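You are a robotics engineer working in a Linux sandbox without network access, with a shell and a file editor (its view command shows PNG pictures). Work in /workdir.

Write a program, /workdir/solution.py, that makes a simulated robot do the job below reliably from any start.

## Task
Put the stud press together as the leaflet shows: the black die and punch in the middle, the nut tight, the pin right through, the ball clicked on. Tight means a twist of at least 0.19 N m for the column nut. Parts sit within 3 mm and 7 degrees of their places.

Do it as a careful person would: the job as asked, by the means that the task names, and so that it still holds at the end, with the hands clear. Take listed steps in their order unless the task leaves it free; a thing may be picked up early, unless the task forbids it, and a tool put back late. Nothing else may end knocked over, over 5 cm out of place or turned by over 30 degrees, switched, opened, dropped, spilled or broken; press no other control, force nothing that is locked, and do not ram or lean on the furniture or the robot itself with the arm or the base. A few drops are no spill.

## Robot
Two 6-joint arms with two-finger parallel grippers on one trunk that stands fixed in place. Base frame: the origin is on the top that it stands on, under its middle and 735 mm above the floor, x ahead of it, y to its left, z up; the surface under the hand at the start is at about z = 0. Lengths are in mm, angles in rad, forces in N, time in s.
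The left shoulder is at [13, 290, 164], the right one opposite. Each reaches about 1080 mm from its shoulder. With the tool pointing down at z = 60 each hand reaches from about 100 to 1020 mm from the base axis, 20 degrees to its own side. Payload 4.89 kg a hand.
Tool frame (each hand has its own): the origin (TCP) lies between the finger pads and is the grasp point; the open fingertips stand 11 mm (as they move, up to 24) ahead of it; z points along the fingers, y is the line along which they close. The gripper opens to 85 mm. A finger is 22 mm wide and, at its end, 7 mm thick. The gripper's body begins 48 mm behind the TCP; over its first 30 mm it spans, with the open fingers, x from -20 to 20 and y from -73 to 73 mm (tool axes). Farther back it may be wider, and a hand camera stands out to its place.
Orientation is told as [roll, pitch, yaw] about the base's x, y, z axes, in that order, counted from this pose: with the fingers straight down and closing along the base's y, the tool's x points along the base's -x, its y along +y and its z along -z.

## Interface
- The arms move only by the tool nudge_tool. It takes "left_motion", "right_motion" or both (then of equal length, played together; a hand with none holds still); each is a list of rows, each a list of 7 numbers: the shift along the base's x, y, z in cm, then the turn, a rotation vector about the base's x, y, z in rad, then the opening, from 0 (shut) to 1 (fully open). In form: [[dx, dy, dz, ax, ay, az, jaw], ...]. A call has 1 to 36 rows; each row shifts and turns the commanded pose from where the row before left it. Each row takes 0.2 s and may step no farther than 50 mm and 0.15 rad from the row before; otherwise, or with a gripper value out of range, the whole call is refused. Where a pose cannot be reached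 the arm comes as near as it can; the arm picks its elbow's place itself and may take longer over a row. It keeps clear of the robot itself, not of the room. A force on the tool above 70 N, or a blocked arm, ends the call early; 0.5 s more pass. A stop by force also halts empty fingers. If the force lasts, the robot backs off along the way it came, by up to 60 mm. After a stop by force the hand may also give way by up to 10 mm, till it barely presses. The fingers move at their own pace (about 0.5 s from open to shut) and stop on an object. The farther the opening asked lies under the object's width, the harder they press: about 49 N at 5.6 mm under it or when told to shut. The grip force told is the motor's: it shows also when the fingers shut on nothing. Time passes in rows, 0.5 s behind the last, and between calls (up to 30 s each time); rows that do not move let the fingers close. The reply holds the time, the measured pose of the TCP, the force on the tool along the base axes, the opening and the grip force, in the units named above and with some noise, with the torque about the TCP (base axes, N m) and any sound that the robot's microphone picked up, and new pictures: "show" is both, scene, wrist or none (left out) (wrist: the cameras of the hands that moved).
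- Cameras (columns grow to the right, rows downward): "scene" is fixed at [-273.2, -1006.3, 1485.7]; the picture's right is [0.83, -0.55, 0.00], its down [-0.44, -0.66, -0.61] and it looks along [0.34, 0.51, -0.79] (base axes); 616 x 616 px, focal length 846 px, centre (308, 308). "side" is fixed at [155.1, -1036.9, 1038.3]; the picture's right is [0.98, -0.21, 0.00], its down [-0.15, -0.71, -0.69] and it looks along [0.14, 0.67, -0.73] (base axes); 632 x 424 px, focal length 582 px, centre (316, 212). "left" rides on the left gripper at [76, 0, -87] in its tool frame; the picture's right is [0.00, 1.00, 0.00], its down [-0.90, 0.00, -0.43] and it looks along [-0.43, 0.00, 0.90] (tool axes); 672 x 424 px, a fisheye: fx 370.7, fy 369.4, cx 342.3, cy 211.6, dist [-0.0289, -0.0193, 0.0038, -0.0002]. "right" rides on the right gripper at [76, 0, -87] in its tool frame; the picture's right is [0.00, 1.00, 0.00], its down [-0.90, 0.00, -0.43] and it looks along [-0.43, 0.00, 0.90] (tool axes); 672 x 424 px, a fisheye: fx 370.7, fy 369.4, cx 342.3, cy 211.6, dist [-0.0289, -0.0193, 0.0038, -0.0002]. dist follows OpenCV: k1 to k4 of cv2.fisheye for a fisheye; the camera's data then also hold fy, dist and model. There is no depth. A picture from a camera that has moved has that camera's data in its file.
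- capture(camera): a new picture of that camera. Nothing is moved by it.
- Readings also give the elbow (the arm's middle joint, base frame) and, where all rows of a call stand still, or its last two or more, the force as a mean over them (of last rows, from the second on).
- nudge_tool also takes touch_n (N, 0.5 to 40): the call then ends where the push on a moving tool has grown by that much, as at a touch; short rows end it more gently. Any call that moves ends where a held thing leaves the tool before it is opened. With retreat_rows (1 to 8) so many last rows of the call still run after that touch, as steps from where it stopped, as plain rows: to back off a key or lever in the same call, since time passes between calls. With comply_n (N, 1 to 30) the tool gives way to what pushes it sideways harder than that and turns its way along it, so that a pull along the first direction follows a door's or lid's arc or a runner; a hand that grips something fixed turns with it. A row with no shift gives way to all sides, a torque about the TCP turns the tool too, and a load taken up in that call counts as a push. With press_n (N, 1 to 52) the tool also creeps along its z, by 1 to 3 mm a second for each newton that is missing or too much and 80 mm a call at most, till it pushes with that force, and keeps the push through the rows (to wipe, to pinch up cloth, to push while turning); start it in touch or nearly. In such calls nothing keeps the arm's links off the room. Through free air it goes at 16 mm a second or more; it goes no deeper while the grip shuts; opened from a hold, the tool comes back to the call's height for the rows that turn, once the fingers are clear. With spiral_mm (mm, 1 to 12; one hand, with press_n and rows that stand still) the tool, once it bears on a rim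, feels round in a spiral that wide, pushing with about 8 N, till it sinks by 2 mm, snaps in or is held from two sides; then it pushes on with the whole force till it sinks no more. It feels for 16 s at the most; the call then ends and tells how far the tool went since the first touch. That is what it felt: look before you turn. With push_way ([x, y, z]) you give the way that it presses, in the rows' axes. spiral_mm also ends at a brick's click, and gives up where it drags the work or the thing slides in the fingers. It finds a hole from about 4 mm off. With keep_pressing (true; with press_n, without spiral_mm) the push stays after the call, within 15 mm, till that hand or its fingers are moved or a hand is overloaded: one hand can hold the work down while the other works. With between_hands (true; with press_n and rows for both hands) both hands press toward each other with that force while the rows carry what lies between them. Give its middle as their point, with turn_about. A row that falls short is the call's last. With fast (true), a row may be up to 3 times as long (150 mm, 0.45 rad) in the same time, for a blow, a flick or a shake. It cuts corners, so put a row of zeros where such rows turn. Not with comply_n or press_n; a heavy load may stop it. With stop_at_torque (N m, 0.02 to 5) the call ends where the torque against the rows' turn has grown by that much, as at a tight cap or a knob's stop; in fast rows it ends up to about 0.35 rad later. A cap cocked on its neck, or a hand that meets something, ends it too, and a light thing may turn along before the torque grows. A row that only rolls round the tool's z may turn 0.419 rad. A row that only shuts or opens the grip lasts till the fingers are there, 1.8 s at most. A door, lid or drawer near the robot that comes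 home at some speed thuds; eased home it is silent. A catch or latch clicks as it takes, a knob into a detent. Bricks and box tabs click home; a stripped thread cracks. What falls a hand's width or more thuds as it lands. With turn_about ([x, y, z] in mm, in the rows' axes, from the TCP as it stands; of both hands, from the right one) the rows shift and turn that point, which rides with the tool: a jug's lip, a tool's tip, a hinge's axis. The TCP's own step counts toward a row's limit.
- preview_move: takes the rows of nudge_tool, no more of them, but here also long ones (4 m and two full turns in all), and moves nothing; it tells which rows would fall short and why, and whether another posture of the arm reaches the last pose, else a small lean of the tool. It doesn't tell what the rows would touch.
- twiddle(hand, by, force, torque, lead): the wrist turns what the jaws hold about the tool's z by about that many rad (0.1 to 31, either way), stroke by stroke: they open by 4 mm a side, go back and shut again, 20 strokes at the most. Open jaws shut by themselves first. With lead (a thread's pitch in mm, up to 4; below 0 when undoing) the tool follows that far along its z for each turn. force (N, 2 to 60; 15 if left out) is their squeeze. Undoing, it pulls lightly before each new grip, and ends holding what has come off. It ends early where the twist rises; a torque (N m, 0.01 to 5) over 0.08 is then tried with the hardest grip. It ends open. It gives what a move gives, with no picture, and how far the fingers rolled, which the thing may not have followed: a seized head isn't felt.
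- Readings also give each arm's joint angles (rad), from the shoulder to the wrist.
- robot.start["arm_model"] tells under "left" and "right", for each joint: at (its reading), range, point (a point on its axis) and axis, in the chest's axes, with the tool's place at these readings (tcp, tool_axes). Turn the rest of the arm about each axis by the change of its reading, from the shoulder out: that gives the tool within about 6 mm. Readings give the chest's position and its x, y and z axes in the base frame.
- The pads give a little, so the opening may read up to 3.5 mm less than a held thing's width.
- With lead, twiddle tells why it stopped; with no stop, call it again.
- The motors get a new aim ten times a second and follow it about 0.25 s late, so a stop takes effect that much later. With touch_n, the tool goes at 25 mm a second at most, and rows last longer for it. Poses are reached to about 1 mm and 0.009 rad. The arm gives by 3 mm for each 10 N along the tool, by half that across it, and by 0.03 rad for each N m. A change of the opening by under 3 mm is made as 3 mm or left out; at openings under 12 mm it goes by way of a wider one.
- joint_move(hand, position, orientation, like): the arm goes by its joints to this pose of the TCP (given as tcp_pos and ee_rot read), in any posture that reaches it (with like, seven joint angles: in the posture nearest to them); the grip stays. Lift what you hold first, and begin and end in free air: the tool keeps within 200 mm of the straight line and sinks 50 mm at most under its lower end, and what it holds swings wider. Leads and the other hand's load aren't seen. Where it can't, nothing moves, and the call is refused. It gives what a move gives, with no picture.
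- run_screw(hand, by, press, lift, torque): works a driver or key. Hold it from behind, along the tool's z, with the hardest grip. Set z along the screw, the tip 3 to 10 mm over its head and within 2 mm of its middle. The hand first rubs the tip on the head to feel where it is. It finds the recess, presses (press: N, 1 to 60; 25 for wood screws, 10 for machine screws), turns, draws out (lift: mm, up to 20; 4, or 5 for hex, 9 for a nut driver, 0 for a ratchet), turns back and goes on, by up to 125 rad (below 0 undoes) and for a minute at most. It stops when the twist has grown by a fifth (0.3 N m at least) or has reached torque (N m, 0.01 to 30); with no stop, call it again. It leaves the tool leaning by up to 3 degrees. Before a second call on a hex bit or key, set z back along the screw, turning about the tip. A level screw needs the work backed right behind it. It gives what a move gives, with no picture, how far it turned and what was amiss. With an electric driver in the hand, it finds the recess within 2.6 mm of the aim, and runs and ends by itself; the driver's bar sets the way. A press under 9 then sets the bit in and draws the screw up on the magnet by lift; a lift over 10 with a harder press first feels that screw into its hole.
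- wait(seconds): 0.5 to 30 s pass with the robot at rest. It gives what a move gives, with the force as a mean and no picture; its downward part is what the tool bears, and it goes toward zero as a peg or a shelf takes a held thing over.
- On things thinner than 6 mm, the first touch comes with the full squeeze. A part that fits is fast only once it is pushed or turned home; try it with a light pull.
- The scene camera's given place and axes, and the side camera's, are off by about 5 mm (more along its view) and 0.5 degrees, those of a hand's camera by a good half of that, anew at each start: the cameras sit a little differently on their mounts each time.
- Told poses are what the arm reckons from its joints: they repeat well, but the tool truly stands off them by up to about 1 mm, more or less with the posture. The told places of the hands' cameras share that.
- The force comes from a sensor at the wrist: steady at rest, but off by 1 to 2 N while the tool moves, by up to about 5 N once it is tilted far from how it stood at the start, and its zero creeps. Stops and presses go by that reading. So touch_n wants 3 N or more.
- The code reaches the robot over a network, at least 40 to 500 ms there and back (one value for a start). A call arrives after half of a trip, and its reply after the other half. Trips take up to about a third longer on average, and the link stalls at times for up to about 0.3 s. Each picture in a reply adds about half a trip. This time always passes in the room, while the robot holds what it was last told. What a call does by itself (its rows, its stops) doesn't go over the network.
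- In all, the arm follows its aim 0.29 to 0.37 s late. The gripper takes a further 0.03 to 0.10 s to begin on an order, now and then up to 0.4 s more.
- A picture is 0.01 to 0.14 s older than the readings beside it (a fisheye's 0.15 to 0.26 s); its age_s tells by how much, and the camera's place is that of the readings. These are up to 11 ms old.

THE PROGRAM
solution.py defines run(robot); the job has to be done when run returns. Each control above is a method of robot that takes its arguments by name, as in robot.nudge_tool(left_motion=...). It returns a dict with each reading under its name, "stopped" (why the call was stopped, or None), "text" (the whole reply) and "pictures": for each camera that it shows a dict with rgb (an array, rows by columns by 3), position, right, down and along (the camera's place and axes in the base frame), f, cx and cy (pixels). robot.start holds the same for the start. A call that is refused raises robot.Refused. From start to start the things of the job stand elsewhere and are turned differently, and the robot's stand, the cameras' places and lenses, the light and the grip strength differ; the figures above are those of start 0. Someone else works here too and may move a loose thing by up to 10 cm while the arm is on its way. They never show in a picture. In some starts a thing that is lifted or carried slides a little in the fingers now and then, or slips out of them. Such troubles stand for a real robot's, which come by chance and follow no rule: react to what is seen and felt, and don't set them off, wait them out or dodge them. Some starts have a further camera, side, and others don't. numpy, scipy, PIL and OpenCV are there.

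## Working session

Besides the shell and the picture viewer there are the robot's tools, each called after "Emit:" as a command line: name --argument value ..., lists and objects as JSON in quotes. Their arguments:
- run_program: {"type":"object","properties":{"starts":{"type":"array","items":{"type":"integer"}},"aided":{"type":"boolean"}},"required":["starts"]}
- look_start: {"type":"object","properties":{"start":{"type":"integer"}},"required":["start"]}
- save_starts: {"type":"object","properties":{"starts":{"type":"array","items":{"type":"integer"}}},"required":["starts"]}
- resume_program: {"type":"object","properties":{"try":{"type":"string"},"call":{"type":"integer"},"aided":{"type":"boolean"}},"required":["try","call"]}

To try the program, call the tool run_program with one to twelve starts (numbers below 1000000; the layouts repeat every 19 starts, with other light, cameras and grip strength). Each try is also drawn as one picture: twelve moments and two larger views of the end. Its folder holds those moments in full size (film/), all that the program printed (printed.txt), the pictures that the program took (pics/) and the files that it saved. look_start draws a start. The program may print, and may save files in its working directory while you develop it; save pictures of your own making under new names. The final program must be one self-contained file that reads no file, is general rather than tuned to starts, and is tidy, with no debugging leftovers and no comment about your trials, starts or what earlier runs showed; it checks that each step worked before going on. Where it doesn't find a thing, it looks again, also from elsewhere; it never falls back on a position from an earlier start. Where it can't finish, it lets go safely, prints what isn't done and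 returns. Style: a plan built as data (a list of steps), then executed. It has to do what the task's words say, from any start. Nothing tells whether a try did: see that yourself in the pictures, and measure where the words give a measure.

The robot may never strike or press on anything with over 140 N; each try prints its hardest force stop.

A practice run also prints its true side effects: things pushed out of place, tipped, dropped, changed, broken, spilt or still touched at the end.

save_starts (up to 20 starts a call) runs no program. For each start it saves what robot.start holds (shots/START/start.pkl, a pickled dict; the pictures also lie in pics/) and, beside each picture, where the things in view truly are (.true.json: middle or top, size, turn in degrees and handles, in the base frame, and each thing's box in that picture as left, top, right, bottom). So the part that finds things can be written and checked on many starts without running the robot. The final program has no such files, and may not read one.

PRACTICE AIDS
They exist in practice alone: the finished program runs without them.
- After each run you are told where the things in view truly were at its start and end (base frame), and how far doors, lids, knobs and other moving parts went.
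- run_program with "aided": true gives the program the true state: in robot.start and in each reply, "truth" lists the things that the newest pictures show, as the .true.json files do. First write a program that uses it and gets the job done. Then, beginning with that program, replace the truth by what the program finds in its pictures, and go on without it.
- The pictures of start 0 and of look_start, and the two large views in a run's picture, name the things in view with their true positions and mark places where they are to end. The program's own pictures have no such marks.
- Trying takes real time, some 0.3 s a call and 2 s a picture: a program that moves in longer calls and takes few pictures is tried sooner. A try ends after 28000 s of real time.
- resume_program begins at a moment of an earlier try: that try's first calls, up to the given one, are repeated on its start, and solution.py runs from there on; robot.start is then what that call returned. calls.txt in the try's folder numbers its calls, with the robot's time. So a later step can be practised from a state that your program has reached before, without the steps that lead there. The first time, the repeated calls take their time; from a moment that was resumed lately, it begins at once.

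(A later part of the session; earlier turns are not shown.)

```bash
cd /workdir && cat src/a_geometry.py src/b_models.py src/c_arm.py
```

```text
"""Assembles the stud press.  Lengths are in mm, angles in rad, forces in N; poses are 4 x 4 matrices."""
import copy
import itertools
import math
from collections import Counter
from contextlib import suppress
from dataclasses import dataclass, replace
from functools import cached_property, lru_cache

import cv2
import numpy as np
from scipy import ndimage
from scipy.sparse.csgraph import dijkstra
from scipy.spatial.transform import Rotation

# ---------------------------------------------------------------- geometry

X, Y, Z = np.eye(3)
DOWN = np.diag([-1.0, 1.0, -1.0])
HANDS = ("left", "right")


def norm(v):
    v = np.asarray(v)
    return np.sqrt(np.einsum("...i,...i", v, v))


def unit(v):
    v = np.asarray(v, float)
    return v / np.maximum(norm(v), 1e-12)[..., None]


def cross(a, b):
    a, b = np.asarray(a), np.asarray(b)
    return a[..., [1, 2, 0]] * b[..., [2, 0, 1]] - a[..., [2, 0, 1]] * b[..., [1, 2, 0]]


def turn(rotvec):
    return cv2.Rodrigues(np.asarray(rotvec, float))[0]


def rotvec_of(rotation):
    return Rotation.from_matrix(rotation).as_rotvec()


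def angle_between(a, b):
    return math.acos(float(np.clip(unit(a) @ unit(b), -1, 1)))


def turn_onto(a, b):
    """The shortest turn that takes direction a to direction b."""
    axis = cross(a, b)
    if norm(axis) < 1e-9:
        axis = cross(a, X if abs(unit(a)[0]) < 0.9 else Y)
    return turn(unit(axis) * angle_between(a, b))


def pose(position=(0, 0, 0), rotation=np.eye(3)):
    matrix = np.eye(4)
    matrix[:3, :3], matrix[:3, 3] = rotation, position
    return matrix


def inverse(matrix):
    return pose(-matrix[:3, :3].T @ matrix[:3, 3], matrix[:3, :3].T)


def apply(matrix, points):
    return np.asarray(points, float) @ matrix[:3, :3].T + matrix[:3, 3]


def shifted(matrix, shift):
    return pose(matrix[:3, 3] + shift, matrix[:3, :3])


def backed(tool, distance):
    return shifted(tool, -distance * tool[:3, 2])


def turned(matrix, rotation, about):
    return pose(about + rotation @ (matrix[:3, 3] - about), rotation @ matrix[:3, :3])


def heading(direction):
    return math.atan2(direction[1], direction[0])


def circle(count):
    angles = (np.arange(count) + 0.5) * 2 * np.pi / count
    return np.stack([np.cos(angles), np.sin(angles), 0 * angles], axis=1)


def steps(half, spacing):
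    """Evenly spread values between -half and half."""
    count = max(1, round(2 * half / spacing))
    return ((np.arange(count) + 0.5) * 2 / count - 1) * half


def sphere(count):
    """Evenly spread directions."""
    height, angle = steps(1, 2 / count), np.arange(count) * np.pi * (3 - math.sqrt(5))
    return np.stack([np.cos(angle) * np.sqrt(1 - height ** 2), np.sin(angle) * np.sqrt(1 - height ** 2), height], 1)


BOX, ROD, BALL = 0, 2, 3  # how many of a solid's axes are round


@dataclass
class Solid:
    """A box, a rod (along its own z) or a ball; `half` holds its half sizes."""
    form: int
    frame: np.ndarray
    half: np.ndarray
    paint: str

    def surface(self, spacing):
        """Points and outward normals all over the solid."""
        half, patches = self.half, []
        if self.form == BALL:
            normals = sphere(round(4 * np.pi * half[0] ** 2 / spacing ** 2))
            patches.append((normals * half[0], normals))
        if self.form == ROD:
            ring = circle(max(6, round(2 * np.pi * half[0] / spacing)))
            patches += [(ring * half[0] + Z * height, ring) for height in steps(half[2], spacing)]
        for k, sign in itertools.product(range(self.form, 3), (-1, 1)):
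            lines = [[sign * half[k]] if j == k else steps(half[j], spacing) for j in range(3)]
            points = np.array(list(itertools.product(*lines)))
            points = points[norm(points[:, :self.form]) <= half[0]]
            patches.append((points, np.tile(sign * np.eye(3)[k], (len(points), 1))))
        points, normals = map(np.concatenate, zip(*patches))
        return apply(self.frame, points), normals @ self.frame[:3, :3].T

    def edges(self, spacing):
        """Points and tangents of the sharp edges, as a list of pairs."""
        rotation, half, edges = self.frame[:3, :3], self.half, []
        if self.form == ROD:
            edges = [rim(apply(self.frame, Z * end), rotation[:, 2], half[0], spacing) for end in (-half[2], half[2])]
        if self.form == BOX:
            for k, u, v in itertools.product(range(3), (-1, 1), (-1, 1)):
                points = np.roll([0, u, v], k) * half + steps(half[k], spacing)[:, None] * np.eye(3)[k]
                edges.append((apply(self.frame, points), np.tile(rotation[:, k], (len(points), 1))))
        return edges

    def contours(self, eye, spacing):
        """Like the edges, for the lines along which a round solid turns away from the eye."""
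        centre, axis, radius = self.frame[:3, 3], self.frame[:3, 2], self.half[0]
        sight = eye - centre - (axis * ((eye - centre) @ axis) if self.form == ROD else 0)
        if self.form == BOX or norm(sight) < 1.2 * radius:
            return []
        sine, sight = radius / norm(sight), unit(sight)
        centre, radius = centre + sight * radius * sine, radius * math.sqrt(1 - sine * sine)
        if self.form == BALL:
            return [rim(centre, sight, radius, spacing)]
        line, aside = centre + steps(self.half[2], spacing)[:, None] * axis, radius * cross(axis, sight)
        return [(line + sign * aside, np.tile(axis, (len(line), 1))) for sign in (-1, 1)]


def rim(centre, normal, radius, spacing):
    ring, rotation = circle(max(12, round(2 * np.pi * radius / spacing))), turn_onto(Z, normal)
    return centre + radius * ring @ rotation.T, cross(Z, ring) @ rotation.T


def box(x, y, z, paint=""):
    low, high = np.sort(np.array([x, y, z], float)).T
    return Solid(BOX, pose((low + high) / 2), (high - low) / 2, paint)


def beam(start, end, half_x, half_y, paint="", form=BOX):
    start, end = np.array(start, float), np.array(end, float)
    frame = pose((start + end) / 2, turn_onto(Z, end - start))
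    return Solid(form, frame, np.array([half_x, half_y, norm(end - start) / 2]), paint)


def rod(start, end, radius, paint=""):
    return beam(start, end, radius, radius, paint, ROD)


def post(z, radius, paint="", at=(0, 0)):
    return rod((*at, z[0]), (*at, z[1]), radius, paint)


def ball(centre, radius, paint=""):
    return Solid(BALL, pose(centre), np.full(3, float(radius)), paint)


@dataclass
class Bulk:
    """Many solids in arrays, for distances and rays."""
    centre: np.ndarray
    axes: np.ndarray
    half: np.ndarray
    flat: np.ndarray

    @staticmethod
    def of(solids):
        frames = np.array([solid.frame for solid in solids])
        return Bulk(frames[:, None, :3, 3], frames[:, :3, :3], np.array([[solid.half] for solid in solids]),
                    np.array([[np.arange(3) >= solid.form] for solid in solids]))

    def __add__(self, other):
        return Bulk(*(np.concatenate(pair) for pair in zip(vars(self).values(), vars(other).values())))

    def __getitem__(self, which):
        return Bulk(*(values[which] for values in vars(self).values()))

    def at(self, placing):
        return Bulk(apply(placing, self.centre), placing[:3, :3] @ self.axes, self.half, self.flat)

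    def near(self, point, reach):
        return self[self.distances(point[None])[:, 0] < reach]

    def distances(self, points):
        """Signed distances, a row for each solid."""
        local = np.abs((points - self.centre) @ self.axes)
        over = np.where(self.flat, local - self.half, -1e6)
        radial = norm(local * ~self.flat) - self.half[..., 0]
        over[..., 0] = np.where(self.flat[..., 0], over[..., 0], radial)
        deepest = np.maximum(np.maximum(over[..., 0], over[..., 1]), over[..., 2])
        return norm(np.maximum(over, 0)) + np.minimum(deepest, 0)

    def distance(self, points):
        return self.distances(points).min(0, initial=1e3)

    def hit(self, origins, directions, shrink=0.0):
        """How far each ray runs until it is inside a solid; infinite where it meets none."""
        start, way, half = (origins - self.centre) @ self.axes, directions @ self.axes, self.half - shrink
        rate = 1 / np.where(np.abs(way) < 1e-9, 1e-9, way)
        middle, span = -start * rate, np.where(self.flat, half * np.abs(rate), np.inf)
        start, way = start * ~self.flat, way * ~self.flat
        a, b = norm(way) ** 2 + 1e-12, np.einsum("...i,...i", start, way)
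        root = np.sqrt(np.maximum(b * b - a * (norm(start) ** 2 - half[..., 0] ** 2), 0))
        near, far = np.maximum((-b - root) / a, 0), (root - b) / a
        for k in range(3):
            near, far = np.maximum(near, middle[..., k] - span[..., k]), np.minimum(far, middle[..., k] + span[..., k])
        return np.where(near < far, near, np.inf).min(0, initial=np.inf)


class Shape:
    """A rigid body made of solids.  `holes` are (centre, normal, radius) of the holes in its faces.

    A `ribbed` one shows edges all over, so that it is told only by the silhouette of its paint.
    """

    def __init__(self, solids, holes=(), spacing=2.5, ribbed=False):
        self.solids, self.holes, self.spacing, self.ribbed = solids, holes, spacing, ribbed
        self.bulk = Bulk.of(solids)

    @cached_property
    def sharp(self):
        edges = [rim(np.array(centre, float), normal, radius, self.spacing) for centre, normal, radius in self.holes]
        edges += [edge for solid in self.solids for edge in solid.edges(self.spacing)]
        return tuple(map(np.concatenate, zip((np.zeros((0, 3)),) * 2, *edges)))

    @cached_property
    def faces(self):
        """Points and normals of the outer surface, and the number of the solid that each lies on."""
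        patches = [solid.surface(self.spacing) for solid in self.solids]
        points, normals = map(np.concatenate, zip(*patches))
        owners = np.repeat(range(len(patches)), [len(patch[0]) for patch in patches])
        outer = self.bulk.distance(points + 0.2 * normals) > 0
        return points[outer], normals[outer], owners[outer]

    def painted(self, paint):
        """The faces of the solids in this paint."""
        chosen = np.array([solid.paint == paint for solid in self.solids])[self.faces[2]]
        return [values[chosen] for values in self.faces]

    @cached_property
    def skin(self):
        return np.concatenate([self.faces[0], self.sharp[0]])

    @cached_property
    def centre(self):
        return (self.skin.min(0) + self.skin.max(0)) / 2

    @cached_property
    def radius(self):
        return norm(self.skin - self.centre).max()

    @cached_property
    def patches(self):
        """The skin in coarse cells: their centres, their radius and the cell of each point."""
        cells, groups = np.unique(np.round(self.skin / 24), axis=0, return_inverse=True)
        return cells * 24, 12 * math.sqrt(3), groups.ravel()

    def outline(self, eye):
        """Points and tangents of the edges and contours that the shape does not hide from the eye."""
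        edges = [self.sharp] + [edge for solid in self.solids for edge in solid.contours(eye, self.spacing)]
        points, tangents = map(np.concatenate, zip(*edges))
        free = np.isinf(self.bulk.hit(points, unit(eye - points), 0.25))
        if self.ribbed:
            free &= np.isinf(self.bulk.hit(points, unit(points - eye), 0.25))
        return points[free], tangents[free]


def gap(shape, placing, obstacles, enough=30.0):
    """The shape's distance from the obstacles, if it is less than `enough`."""
    near = obstacles.near(apply(placing, shape.centre), shape.radius + enough)
    centres, radii, groups = shape.patches
    distances = near.distances(apply(placing, centres)) - radii
    close = distances < enough
    if not close.any():
        return enough
    return min(enough, near[close.any(1)].distance(apply(placing, shape.skin[close.any(0)[groups]])).min())
# ---------------------------------------------------------------- the kit
# The bench frame stands on the table under the middle die seat: x towards the column, y to the left, z up.
# Each part's own frame is turned like the bench frame once the part is fitted.

BOARD_TOP = 11.0
STATIONS = (52.0, 0.0, -52.0)
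COLUMN_X, PIVOT_X, HANDLE_X = 112.7, 56.0, -24.5
HOLDER_ROWS = (-170, -235, -300)
SIDES = (-1, 1)

BASE_SHAPE = Shape(
    [box((-29.5, 138.8), (-98.9, 98.9), (BOARD_TOP, 28), "green"),
     box((COLUMN_X - 17.3, COLUMN_X + 17.3), (-17.3, 17.3), (28, 87), "green"),
     box((COLUMN_X - 9.6, COLUMN_X + 9.6), (-9.6, 9.6), (87, 153.5)),
     post((153.5, 175), 3.9, at=(COLUMN_X, 0))]
    + [post((28, 44.5), 13.9, at=(0, y)) for y in STATIONS]
    + [post((28, 45), 2.6, at=(33, 72 * side)) for side in SIDES],
    [((0, y, 44.5), Z, 4.6) for y in STATIONS], spacing=4)
BOARD = Shape([box((-140, 190), (-420, 420), (0, BOARD_TOP))], spacing=20)
HOLDERS = Bulk.of(
    [post((BOARD_TOP, top), radius, at=(x, y)) for y in HOLDER_ROWS
     for x, radius, top in ((-110, 11.8, 26), (-49.5, 4, 21), (10, 11.8, 41))]
    + [box((x - 2.7, x + 2.7), (-334, -304), (BOARD_TOP, 29)) for x in (97.4, 112.3)]
    + [box((100, 110), (-334, -304), (BOARD_TOP, 23)), box((98, 112), (-360, -351), (BOARD_TOP, 16.5))]
    + [box((-36, 4), (y - 2.8, y + 2.8), (BOARD_TOP, 19)) for y in (337, 352.5)]
    + [box((x - 3, x + 3), (228, 290), (BOARD_TOP, 19)) for x in (-110, -90)])
ROOM = Bulk.of([
    box((-420, 440), (-680, 630), (-50, 0)),  # table
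    box((432, 900), (-1500, 1500), (-50, 1500)),  # wall ahead
    box((-1500, 900), (622, 1000), (-50, 1500)),  # wall to the left
    box((370, 440), (-1500, -520), (120, 260)),  # window sill
    box((-115, 230), (-820, -553), (0, 90))])  # bin
LEAFLET_FACE = Shape([beam((223, 0, 3), (376, 0, 269), 0.5, 212)], spacing=12)
LEAFLET_PLAY = 110.0  # how far to either side it may stand
CAMERA_POLE = Bulk.of([post((0, 90), 52), box((-80, 85), (-35, 35), (75, 130)), rod((10, 0, 120), (-190, 0, 900), 30)])


def leaflet_bulk(play):
    """The leaflet and its prop, wider by `play` on each side."""
    return Bulk.of([beam((231, 0, -4), (387, 0, 266), 18, 217 + play), box((290, 440), (-217 - play, 217 + play), (0, 110))])


def die_shape(paint):
    return Shape([post((0, 14), 4.0, paint), post((14, 25.6), 10.6, paint)], spacing=2)


def punch_shape(paint):
    return Shape([post((0, 52), 4.1, paint), post((52, 63.6), 9.5, paint)], spacing=2)


FENCE_SHAPE = Shape([box((-7, 7), (-85.8, 85.8), (0, 33.5), "grey")],
                    [((0, 72 * side, z), Z, 3.1) for side in SIDES for z in (0, 33.5)], spacing=3)
HEAD_SHAPE = Shape(
    [box((-13.9, 13.9), (-69.8, 69.8), (0, 14.8), "grey"),
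     box((13.9, COLUMN_X - 17.9), (-17.7, 17.7), (0, 14.8), "grey"),
     box((44.1, 71.6), (-10.3, 10.3), (14.8, 51.2), "grey")]
    + [post((14.8, 18), 11.4, "grey", at=(0, y)) for y in STATIONS]
    + [box((44.1, 71.6), (10.3 * side, 18.3 * side), (14.8, 72.6), "grey") for side in SIDES]
    + [box((COLUMN_X - 17.9, COLUMN_X + 17.9), (10.7 * side, 17.9 * side), (0, 69.3), "grey") for side in SIDES]
< truncated lines 364-422 >
...urn self.shape.skin[::1 + len(self.shape.skin) // 700]

    def gaps(self, placing, others, points=None):
        """How far points of the part's skin are from the others; a thin stem may stand in anything round."""
        points = self.probes if points is None else points
        others = others.near(apply(placing, self.shape.centre), self.shape.radius + 15)
        distances = others.distances(apply(placing, points))
        distances[np.ix_(~others.flat[:, 0, 0], (norm(points[:, :2]) < 5) & self.round)] = 1e3
        return distances.min(0, initial=30)

    def overlaps(self, placing, others):
        points, normals, _ = self.shape.faces
        return self.gaps(placing, others, (points - 2.5 * normals)[::5]).min() < -1.5

    def misfit(self, placing, others):
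        """How far the part, in this pose, would be from resting on the others without tipping."""
        gaps = self.gaps(placing, others)
        outside = (self.probes - self.probes.mean(0)) @ placing[:3, :3].T @ circle(12).T > -2
        drop = np.where(outside, gaps[:, None], 30).min(0).max() - max(gaps.min(), 0)
        return abs(gaps.min()) + 0.7 * max(0, drop - 3)


UP, OVER = (0, 0, 1), (0, 0, -1)
BASE = Kind("base", BASE_SHAPE, "green", [UP], [], [], False)
BRASS_DIE, BLACK_DIE = (
    Kind(f"{name} die", die_shape(paint), paint, [UP, *leaning(1.12, 1.57)], [OVER], girths(21.2, 20, 22.5) + girths(8, 5))
    for name, paint in (("brass", "yellow"), ("black", "black")))
BRASS_PUNCH, BLACK_PUNCH = (
    Kind(f"{name} punch", punch_shape(paint), paint, [UP, *leaning(1.47)], [OVER, *leaning(1.25, 1.7)],
         girths(19, 57, 60) + girths(8.2, 30))
    for name, paint in (("brass", "yellow"), ("black", "black")))
FENCE = Kind(
    "fence", FENCE_SHAPE, "grey", [UP, (0, 0.1, 1), (1, 0, 0), (1, 0.1, 0)], [(0, 0.3, 1), (1, 0.3, 0)],
    pinches(X, 14, (0, 0, 22), (0, 26, 22)) + pinches(Z, 33.5, (0, 32, 16.75)), False,
    (half_turn(X, (0, 0, 16.75)), half_turn(Y, (0, 0, 16.75)), half_turn(Z, (0, 0, 0))))
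HEAD = Kind(
    "head", HEAD_SHAPE, "grey", [UP],
    [OVER, (-1, 0, 0), (0.7, 0, -0.7), *map(tuple, Z + 0.13 * circle(6)),
     *((x, y * side, z) for side in SIDES for x, y, z in ((0, 0.77, -0.64), (-0.41, 0.91, 0)))],
    pinches(Y, 36.6, (58, 0, 56), (58, 0, 14)), False)
WASHER = Kind("washer", WASHER_SHAPE, "black", [UP, *leaning(0.4)], leaning(0.8, 1.57), girths(33.2, 3.2),
              twins=(half_turn(X, (0, 0, 3.2)),))
NUT = Kind("nut", NUT_SHAPE, "grey", [UP, *leaning(0.32, 0.62, 0.94)], [OVER, *leaning(1.57, 2.7)],
           girths(30, 9.7) + pinches(Z, 14.6, (5, 0, 7.3)))
SPRING = Kind("spring", SPRING_SHAPE, "blue", [UP, *leaning(1.57)], leaning(0.5, 1.05), girths(16, 15, 19),
              twins=(half_turn(X, (0, 0, 11.7)),))
LEVER = Kind(
    "lever", LEVER_SHAPE, "red", [UP, *map(tuple, Z + 0.25 * circle(6))],
    [(0.94, 0, 0.35), (-0.65, 0, -0.76), (-1, 0, 0),
     *((x, y * side, z) for side in SIDES for x, y, z in ((-0.5, 0.59, -0.63), (0.44, 0.76, -0.47), (-0.69, 0.73, 0)))],
    pinches(Y, 17.6, (25, 0, 10), (52, 0, 9)) + pinches(X, 14.4, (0, 32, 6), (0, -32, 6)), False)
PIN = Kind("pin", PIN_SHAPE, "yellow", leaning(1.57, 1.42), [OVER, *leaning(1.15, 1.9)], girths(20.2, 52) + girths(7.6, 22))
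KNOB = Kind("ball", KNOB_SHAPE, "black", [UP], [],
            [(Z * KNOB_FLAT, np.array(across), 30.8) for across in leaning(1.57, 1.37, 1.77, 1.17, 1.97, 1.0, 2.14)])


def fingertip(width):
    """How far the fingertips stand ahead of the TCP at this opening."""
    return math.sqrt(57.15 ** 2 - (width / 2 - 4.9) ** 2) - 32.3


@lru_cache(maxsize=None)
def gripper(width):
    """The hand in its tool frame, opened to this width: (the fingers' ends, the rest)."""
    tip, inner, ends = fingertip(width), width / 2, []
    rest = [box((-16, 16), (-34, 34), (-100, -48)), post((-200, -94), 38), box((-56, -30), (-18, 18), (-119, -79)),
            beam((36, 0, -122), (70, 0, -104), 6, 12), beam((88, 0, -112), (76, 0, -88), 14, 22)]
    for side in SIDES:
        ends += [box((-11, 11), (side * inner, side * (inner + 7.3)), (tip - 37, tip)),
                 box((-11, 11), (side * (inner + 7.3), side * (inner + 12.5)), (tip - 37, tip - 7))]
        knuckle = np.array([0, side * (51 + 0.09 * width), -63 - 0.29 * width])
        rest += [box((-14, 14), (side * (inner + 1), side * (inner + 15)), (tip - 46, tip - 31)),
                 box((-14.5, 14.5), (side * (inner + 7), side * (inner + 31)), (tip - 60, tip - 43)),
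                 beam((0, side * (inner + 24), tip - 52), knuckle, 17, 9),
                 beam(knuckle, (0, side * 28, -85), 17, 10),
                 beam((0, side * (inner + 7), tip - 44), (0, side * 13, -75), 19.5, 6)]
    return Shape(ends, spacing=4), Shape(rest, spacing=9)
# ---------------------------------------------------------------- the arms

OPEN = 85.0
GIVE = 0.3  # how far an arm yields for each newton
CAMERA_MOUNT = pose((76, 0, -87), turn(Y * -0.4435) @ turn(Z * np.pi / 2))


class Setback(Exception):
    """A move or a check did not go as planned; the step may be tried again."""


class Blocked(Setback):
    """No way was found for a move, so that it was not begun."""


class Missing(Exception):
    """A part cannot be found at all."""


class Undone(Exception):
    """The earlier steps that are given have to be done again."""


def tool_rotation(direction, yaw):
    """Fingers along `direction`, swung there from straight down after a turn by `yaw`."""
    return turn_onto(-Z, direction) @ turn(Z * yaw) @ DOWN


def sphere_chain(*links):
    """Rows of (x, y, z, radius) along links given as (start, end, radius, count)."""
    return np.concatenate([np.column_stack([start + np.arange(count)[:, None] / (count - 1) * (end - start),
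                                            np.full(count, radius)]) for start, end, radius, count in links])


def sphere_gap(some, others):
    return (norm(some[:, None, :3] - others[:, :3]) - some[:, None, 3] - others[:, 3]).min()


HAND_SPHERES = np.array([[0, 0, 0, 26], [0, 35, -35, 30], [0, -35, -35, 30], [0, 40, -72, 28], [0, -40, -72, 28],
                         [0, 0, -105, 44], [0, 0, -150, 42], [82, 0, -100, 25], [-40, 0, -100, 24]], float)


@dataclass
class Posture:
    """Where an arm's links are, as spheres, and how its wrist is rolled."""
    turret: float
    roll: float
    trunk: np.ndarray
    forearm: np.ndarray
    wrist: np.ndarray
    hand: np.ndarray

    @cached_property
    def links(self):
        return np.concatenate([self.trunk, self.forearm, self.wrist])

    @cached_property
    def spheres(self):
        return np.concatenate([self.links, self.hand])


class Arm:
    def __init__(self, robot, name):
        self.robot, self.name, self.reply = robot, name, robot.start
        self.side = 1 if name == "left" else -1
        model = robot.start["arm_model"][name]
        point, across = np.array(model["point"]), np.array(model["axis"][1])
        self.ranges = np.array(model["range"])[[0, 1, 3, 4, 5, 6]]
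        self.root = point[0] + robot.start["chest position"]
        self.column = sphere_chain((self.root - Z * 140, self.root, 68, 4))
        self.offset = (point[5] - point[0]) @ across
        self.upper, self.fore = (norm(cross(point[j] - point[i], across)) for i, j in ((1, 3), (3, 4)))
        self.reach = (np.array(model["tcp"]) - point[5]) @ np.array(model["tool_axes"][2])
        self.crank = (point[6] - point[5]) @ np.array(model["axis"][5]) * self.side
        self.aim, self.opening = self.tool, min(OPEN, self.width)
        self.mount = np.eye(4)  # where the camera truly sits, from its told place
        self.tint = None  # the colour of the board in this camera
        self.load = None  # the part in the fingers
        self.heard = []  # the sounds since a part was last brought to its seat

    @property
    def tool(self):
        rotation = Rotation.from_euler("xyz", self.reply[self.name + "_ee_rot"]).as_matrix() @ DOWN
        return pose(self.reply[self.name + "_tcp_pos"], rotation)

    @property
    def width(self):
        return self.reply[self.name + "_width"]

    @property
    def force(self):
        return np.array(self.reply[self.name + "_wrist_force"])

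    def posture(self, tool, spare=-np.inf):
        """The elbow-up posture for this pose; None if it comes within `spare` of a joint's stop or of a dead point."""
        along = tool[:3, 2]
        wrist = tool[:3, 3] - self.reach * along
        radius = max(norm((wrist - self.root)[:2]), abs(self.offset))
        turret = heading(wrist - self.root) - math.asin(self.offset / radius)
        ahead = np.array([math.cos(turret), math.sin(turret), 0])
        across = cross(Z, ahead)
        crank = unit(cross(along, across))
        knee = wrist - self.crank * crank - self.root
        out, up = knee @ ahead, knee[2]
        cosine = np.clip((out ** 2 + up ** 2 - self.upper ** 2 - self.fore ** 2) / (2 * self.upper * self.fore), -1, 1)
        bend = math.acos(cosine)
        lift = math.atan2(out, up) - math.atan2(self.fore * math.sin(bend), self.upper + self.fore * cosine)
        roll = math.atan2(-tool[:3, 1] @ crank, -tool[:3, 0] @ crank)
        joints = np.array([turret, lift, bend, lift + bend + math.atan2(crank[2], crank @ ahead), np.pi / 2, roll])
        dead = (radius - abs(self.offset) - 20) / 100, bend - 0.27, 3.0 - bend, norm(cross(along, across)) - 0.34
        if min(*(joints - self.ranges[:, 0]), *(self.ranges[:, 1] - joints), *dead) < spare:
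            return None
        aside = across * np.sign(self.offset)
        elbow = self.root + self.upper * (ahead * math.sin(lift) + Z * math.cos(lift))
        knee = self.root + ahead * out + Z * up
        return Posture(
            turret, roll,
            sphere_chain((self.root - Z * 140, self.root, 68, 4), (self.root, self.root + aside * 145, 62, 4),
                         (self.root + aside * 138, elbow + aside * 138, 56, 9)),
            sphere_chain((elbow + aside * 140, elbow, 60, 3), (elbow, knee + aside * 7, 44, 9)),
            sphere_chain((knee, knee + aside * 134, 44, 4), (wrist - crank * 110, wrist, 44, 3),
                         (wrist - along * 15, wrist + along * 50, 44, 3)),
            np.column_stack([apply(tool, HAND_SPHERES[:, :3]), HAND_SPHERES[:, 3]]))

    def yaw_of(self, tool):
        """The tool's yaw, counted so that the wrist does not wind past its stop."""
        yaw = heading(-(turn_onto(tool[:3, 2], -Z) @ tool[:3, 0]))
        posture = self.posture(tool)
        return yaw + 2 * np.pi * round((posture.turret + posture.roll - yaw) / (2 * np.pi))

    def leg(self, start, goal, step):
        """Poses along the straight way from start to goal, a row apart."""
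        shift, swing = goal[:3, 3] - start[:3, 3], angle_between(start[:3, 2], goal[:3, 2])
        first, last = self.yaw_of(start), self.yaw_of(goal)
        count = max(1, math.ceil(max(norm(shift) / step, math.hypot(1.2 * swing, last - first) / 0.135)))
        return [pose(start[:3, 3] + share * shift,
                     tool_rotation(unit(start[:3, 2] + share * (goal[:3, 2] - start[:3, 2])), first + share * (last - first)))
                for share in np.arange(1, count + 1) / count]

    def rows(self, poses):
        rows, last = [], self.aim
        for goal in poses:
            shift, twist = (goal[:3, 3] - last[:3, 3]) / 10, rotvec_of(goal[:3, :3] @ last[:3, :3].T)
            count = max(1, math.ceil(norm(twist) / 0.148))
            rows += [[*map(float, shift / count), *map(float, twist / count), float(self.opening / OPEN)]] * count
            last = goal
        return rows

    def move(self, *goals, opening=None, step=45, rest=0, show=False, **options):
        """Go through the goals in straight legs, then stand for `rest` rows.  Returns why it stopped, if it did."""
        self.opening = self.opening if opening is None else float(np.clip(opening, 0, OPEN))
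        poses = []
        for start, goal in zip((self.aim,) + goals, goals):
            if not np.allclose(start, goal, atol=1e-4):
                poses += poses[-1:] + self.leg(start, goal, step)
        goal = poses[-1] if poses else self.aim
        rows = self.rows(poses + [goal] * max(rest, 3 * show, not poses))
        for first in range(0, len(rows), 36):
            shown = {"show": "wrist"} if show and first + 36 >= len(rows) else {}
            self.reply = self.robot.nudge_tool(**{self.name + "_motion": rows[first:first + 36]}, **shown, **options)
            self.heard.append(self.reply.get("heard") or "")
            if self.reply["stopped"] or "out of reach" in self.reply["text"]:
                break
        stopped, miss = self.reply["stopped"], self.tool[:3, 3] - goal[:3, 3]
        astray = norm(miss) > 6 or angle_between(self.tool[:3, 0], goal[:3, 0]) > 0.08
        self.aim = self.tool if stopped or astray else shifted(goal, 0.4 * miss)
        if "press_n" in options:
            self.aim = self.tool if stopped else shifted(self.tool, -GIVE * self.force)
        if self.load and self.width < 0.7 * self.load.grip.width - 1:
            self.load.lost = True
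            raise Setback(f"the {self.unload().kind.name} has left the fingers")
        if not options and (stopped or astray):
            raise Setback(f"the {self.name} arm did not get where it was sent ({stopped or 'out of reach'})")
        return stopped

    def unload(self):
        """Count the held part as standing where it now is."""
        part, self.load = self.load, None
        part.pose, part.grip = self.tool @ part.grip.hold, None
        return part

    def trim(self, goal, way):
        """Bring the TCP as close to the line through the goal along `way` as the joints allow."""
        for _ in range(3):
            self.move(goal, step=10, rest=1)
            if norm(cross(self.tool[:3, 3] - goal[:3, 3], way)) < 0.35:
                break

    def screw(self, torque, pitch):
        """Turn what lies between the fingers down its thread for a while; True once it is that tight."""
        self.reply = self.robot.twiddle(hand=self.name, by=31, torque=torque, lead=pitch)
        self.aim, self.opening = self.tool, self.width
        return "rose to the torque" in (self.reply["stopped"] or "")

    def unwind(self, back):
        """Draw the hand back, and roll it away from the wrist's stop."""
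        roll = -0.4 * np.sign(self.reply[self.name + "_joint angles"][-1])
        goal = self.aim @ pose(-Z * back, turn(Z * roll))
        self.reply = self.robot.nudge_tool(**{self.name + "_motion": self.rows([goal])})
        self.aim = goal

    def picture(self):
        """A picture from the hand at rest: the one that came with the last move, or a new one."""
        picture = self.reply["pictures"].get(self.name)
        if picture is None or self.reply is self.robot.start:
            picture = self.robot.capture(camera=self.name)["pictures"][self.name]
        return picture
```

```bash
cd /workdir && cat src/h_grips.py src/j_plan.py
```

```text
# ---------------------------------------------------------------- choosing grips

SPREAD = 10.0  # how much wider than a part the fingers open
STANDOFF = 45.0  # the straight run of the open hand to a part and away from it
LIFT = 55.0
HOVER = 22.0  # the gap between a part and its seat while both are looked at
STEEPEST = 1.15  # how far the hand may lean to pick a part up
NO_WAY = (np.inf, None)


@dataclass
class Grip:
    hold: np.ndarray  # the part's pose in the tool frame
    width: float
    cost: float
    pinch: int
    central: bool


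@lru_cache(maxsize=None)
def grips_on(kind):
    """All ways to have the pads on the kind's pinches: from any side, and more or less deep and off centre."""
    grips = []
    for (rank, (middle, across, width)), side, lean in itertools.product(
            enumerate(kind.pinches), SIDES[kind.round:], np.arange(0, 2 * np.pi, np.pi / 12)):
        along = turn(across * lean) @ turn_onto(X, across) @ -Z
        rotation = np.column_stack([cross(side * across, along), side * across, along])
        for aside, depth in itertools.product((0, -4, 4, -7, 7), (2, 4, 6, 9, 13)):
            tool = pose(middle - rotation @ [aside, 0, fingertip(width) - depth], rotation)
            grips.append(Grip(inverse(tool), width, 0.3 * rank + 0.05 * abs(aside) + 1.6 / depth, rank, aside == 0))
    return grips


def cheapest(candidates, judge):
    """The cheapest (cost, result) that `judge` makes of the candidates, given as (least cost, item)."""
    best = NO_WAY
    for least, item in sorted(candidates, key=lambda candidate: candidate[0]):
        if least >= best[0] - 0.04:
            break
        best = min(best, judge(least, item), key=lambda outcome: outcome[0])
    return best


def tools_at(arm, kind, grip, placing, steepest):
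    """Costs and poses of the tool that has this grip on a part in this pose."""
    tools = placing @ kind.symmetries @ inverse(grip.hold)
    lean = np.arccos(-tools[:, 2, 2].clip(-1, 1))
    outward = unit((placing[:3, 3] - arm.root) * [1, 1, 0])
    return np.where(lean < steepest, lean ** 2 + 0.1 * (1 + tools[:, :3, 0] @ outward), np.inf), tools


def plan_reach(cell, arm, part, grip, placing, out, steepest, wanted):
    """(cost, tool) for taking or leaving the part in this pose, from which the shift `out` frees it."""
    costs, tools = tools_at(arm, part.kind, grip, placing, steepest)
    for hand, failed, setbacks in part.shunned:
        alike = (np.einsum("kij,ij->k", tools[:, :3, :3], failed[:3, :3]) > 2.8) & (norm((tools - failed)[:, :3, 3]) < 150)
        costs[alike] += np.inf if hand is arm and setbacks == part.setbacks else 1
    things = cell.things(part)
    around = things + part.kind.shape.bulk.at(placing)
    tightest = -0.7 if grip is part.grip else 0.5  # a measured hold is off by the camera's error

    def crowding(room):
        return np.where(room > tightest, 0.4 * np.maximum(wanted - room, 0), np.inf)

    def judge(_, k):
        tool, room = tools[k], wanted
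        if not all(cell.stance(arm, place, things) for place in (tool, shifted(tool, out), backed(tool, STANDOFF))):
            return NO_WAY
        for share in (0, 0.33, 0.67, 1):
            room = min(room, hand_gap(grip.width + SPREAD, backed(tool, share * STANDOFF), around, wanted))
            if room <= tightest:
                return NO_WAY
            room = min(room, hand_gap(grip.width, shifted(tool, share * out), things, wanted))
        return costs[k] + crowding(room), tool

    corners = np.array([(x, side * (grip.width / 2 + y), fingertip(grip.width), 1)
                        for x in (-11, -4, 4, 11) for side in SIDES for y in (0, 6, 12)])
    corners = (corners @ tools.transpose(0, 2, 1))[..., :3]
    room = things.near(corners[0].mean(0), 70).distance(corners.reshape(-1, 3)).reshape(len(tools), -1).min(1)
    return cheapest(zip(costs + crowding(room), range(len(tools))), judge)


def plan_fit(cell, arm, part, grip, step):
    """(cost, (tool, how far short of its seat the part then is)) for fitting the part with this grip."""
    def judge(least, short):
        out = -step.way_in(cell) * (step.entry + HOVER - short)
        cost, tool = plan_reach(cell, arm, part, grip, step.home(cell, short), out, step.steepest, 2.0)
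        return least + cost, (tool, short)

    return cheapest({0.06 * slack ** 2: step.rest + slack for slack in (0, step.slack / 2, step.slack)}.items(), judge)


def least_fit_cost(cell, arm, grip, step):
    return tools_at(arm, step.kind, grip, step.home(cell), step.steepest)[0].min()


def plan_handover(cell, giver, part, held, step):
    """(cost, (grip, poses in the giver's tool frame)) for the other hand to take the part over and then fit it."""
    taker, holding = cell.other(giver), hand_bulk(held.width) + hand_bulk(held.width + SPREAD)
    loaded = holding + part.kind.shape.bulk.at(held.hold)

    def clear(grip, offset):
        return offset[2, 2] < 0.3 and all(
            hand_gap(grip.width, shifted(offset, Z * back), holding, 3) >= 3
            and hand_gap(grip.width + SPREAD, backed(offset, back), loaded, 3) >= 3 for back in (0, 15, 30, 50, 80))

    def judge(_, grip):
        offsets = [offset for offset in held.hold @ part.kind.symmetries @ inverse(grip.hold) if clear(grip, offset)]
        return (grip.cost + plan_fit(cell, taker, part, grip, step)[0], (grip, offsets)) if offsets else NO_WAY

    return cheapest([(grip.cost + least_fit_cost(cell, taker, grip, step), grip)
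                     for grip in grips_on(part.kind) if grip.central], judge)


def picks_of(cell, part):
    """The grips that are not too steep for the lying part, as (least cost, (arm, grip, their own cost))."""
    reaching = {arm: 0.5 * rank + 3 * (norm((part.middle - cell.other(arm).root)[:2]) < 280)
                for rank, arm in enumerate(cell.arms_for(part.middle))}
    picks = [(tools_at(arm, part.kind, grip, part.pose, STEEPEST)[0].min(), arm, grip, grip.cost + reaching[arm])
             for arm in cell.arms for grip in grips_on(part.kind)]
    return [(least + cost, (arm, grip, cost)) for least, arm, grip, cost in picks if least < np.inf]


def plan_pick(cell, part, arm, grip, cost):
    """(cost, (arm, grip, tool)) for picking the part up in this way."""
    more, tool = plan_reach(cell, arm, part, grip, part.pose, Z * LIFT, STEEPEST, 3.5)
    return cost + more, (arm, grip, tool)


def plain_picks(cell, part):
    """The best way to pick the part up by each of its pinches, whatever is to follow; the best of them first."""
    picks = picks_of(cell, part)
    bests = [cheapest([pick for pick in picks if pick[1][1].pinch == rank], lambda _, choice: plan_pick(cell, part, *choice))
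             for rank in range(len(part.kind.pinches))]
    return [pick for cost, pick in sorted(bests, key=lambda best: best[0]) if pick]


def choose_pick(cell, part, step):
    """(arm, grip, tool): so that the part can be fitted at once, or else be handed over, or at least be moved."""
    def judge(_, choice):
        cost, pick = plan_pick(cell, part, *choice)
        return (cost + plan_fit(cell, pick[0], part, pick[1], step)[0], pick) if cost < np.inf else NO_WAY

    direct = cheapest([(least + least_fit_cost(cell, *choice[:2], step), choice) for least, choice in picks_of(cell, part)], judge)[1]
    picks = [direct] if direct else plain_picks(cell, part)
    if len(picks) > 1:
        return next((pick for pick in picks if plan_handover(cell, pick[0], part, pick[1], step)[1]), picks[0])
    return picks[0] if picks else None
# ---------------------------------------------------------------- the plan

NUT_TORQUE, THREAD_PITCH = 0.3, 1.25
TRIES = 8


@dataclass(eq=False)
class Step:
    """One part, and how it is fitted to the part that it goes `on`, in that part's frame."""
    kind: Kind
    on: Kind
    seat: np.ndarray
    entry: float  # how far short of its seat it first meets something
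    way: tuple = (0, 0, -1)  # the direction in which it goes in
    touch: float = 5.0  # the push at which it counts as having caught
    snug: float = 1.5  # how far short it may stop without being felt in
    slack: float = 0.0  # how far it may be left to slide home by its weight
    steepest: float = 1.0  # how far the hand may lean
    rest: float = 0.0  # how far short of its seat it stays until it is driven home
    finish: tuple = ()  # what is done to it once it is let go
    sure: float = 0.48  # the likeness from which it counts as seen in its seat
    covers: tuple = ()  # earlier steps that are looked over first, as they cannot be mended afterwards
    through: "Step" = None  # the step that fits the part through which it is passed

    def support(self, cell):
        return next(part for part in cell.parts if part.fitted and part.kind is self.on)

    def way_in(self, cell):
        return self.support(cell).pose[:3, :3] @ self.way

    def home(self, cell, short=0.0):
        return shifted(self.support(cell).pose @ self.seat, -short * self.way_in(cell))


DIE_STEPS = [Step(kind, BASE, pose((0, y, 30.8)), entry=14, slack=5)
             for kind, y in zip((BRASS_DIE, BLACK_DIE, BRASS_DIE), STATIONS)]
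FENCE_STEP = Step(FENCE, BASE, pose((33, 0, 28.5)), entry=17, covers=(*DIE_STEPS,))
SPRING_STEPS = [Step(SPRING, HEAD, pose((0, y, 15.8)), entry=4, sure=0.78) for y in STATIONS]
PUNCH_STEPS = [Step(kind, HEAD, pose((0, y, -12.3)), entry=52, slack=5, through=spring)
               for kind, y, spring in zip((BRASS_PUNCH, BLACK_PUNCH, BRASS_PUNCH), STATIONS, SPRING_STEPS)]
PLAN = [
    *DIE_STEPS,
    FENCE_STEP,
    Step(HEAD, BASE, pose((0, 0, 86)), entry=88, touch=9, steepest=0.6, covers=(*DIE_STEPS, FENCE_STEP)),
    Step(WASHER, BASE, pose((COLUMN_X, 0, 156.3)), entry=19, slack=4),
    Step(NUT, BASE, pose((COLUMN_X, 0, 162.6)), entry=12.5, rest=8.3, finish=(screw_down,)),
    *SPRING_STEPS,
    *PUNCH_STEPS,
    Step(LEVER, HEAD, pose((0, 0, 52)), entry=21, covers=(*PUNCH_STEPS,)),
    Step(PIN, HEAD, pose((PIVOT_X, 23.5, 61), turn_onto(Z, -Y)), entry=42, way=(0, 1, 0), touch=8),
    Step(KNOB, LEVER, pose((HANDLE_X, 0, 79)), entry=13.5, snug=4, steepest=1.2, rest=1.3, finish=(click_on, centre_lever)),
]
KIT = [step.kind for step in PLAN]
LAST_LOOK = [step for step in PLAN if step.kind in (FENCE, LEVER, PIN, KNOB)]  # with these in place, the rest is captive


def carry_out(cell, step):
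    """Fit the step's part; after a setback, go on from wherever the part then is."""
    part, placed, held_tries = None, False, 0
    for _ in range(TRIES):
        try:
            if step.covers and not part:
                insist_on(cell, step.covers)
            placed = placed and is_seated(cell, part, step, second_look(cell, part))
            if not placed:
                arm = next((arm for arm in cell.arms if arm.load), None)
                held_tries = held_tries + 1 if arm else 0
                if arm and (arm.load is not part or held_tries > 2):
                    put_down(cell, arm)
                if not (arm and arm.load):
                    part, held_tries = seek(cell, step.kind, KIT, step.home(cell)), 0
                    arm = fetch(cell, part, step)
                arm = make_ready(cell, arm, step)
                fit_in(cell, arm, step)
                placed = True
                let_go(arm)
                if not is_seated(cell, part, step, [cell.view(arm)]):
                    continue
            for action in step.finish:
                action(cell, part, step)
            part.fitted = step
            return True
        except Setback as setback:
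            print(f"Setback: {setback}.")
            if part:
                part.setbacks += 1
    return False


def withdraw(cell):
    """Put down whatever is still held, and take both hands away from the press."""
    for arm in cell.arms:
        with suppress(Setback):
            if arm.load:
                put_down(cell, arm)
        with suppress(Setback):
            cell.park(arm, np.array([[*apply(cell.bench, (50, 0, 120)), 130]]))


def names_of(steps):
    return ", ".join(step.kind.name for step in steps)


def run(robot):
    cell, remaining, redone = Cell(robot), list(PLAN), 0
    try:
        get_bearings(cell)
        survey(cell, KIT)
        while remaining and redone < TRIES:
            try:
                if not carry_out(cell, remaining[0]):
                    break
                remaining.pop(0)
            except Undone as undone:
                print(f"Setback: out of its seat again: {names_of(undone.args)}.")
                remaining, redone = [*undone.args, *remaining], redone + 1
        with suppress(Setback):
            remaining = remaining or look_over(cell, LAST_LOOK)
    except Exception as trouble:
        print(f"Stopping: {trouble}.")
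    if cell.bench is not None:
        withdraw(cell)
    print(f"Not in place: {names_of(remaining)}." if remaining else "The press is assembled.")
```

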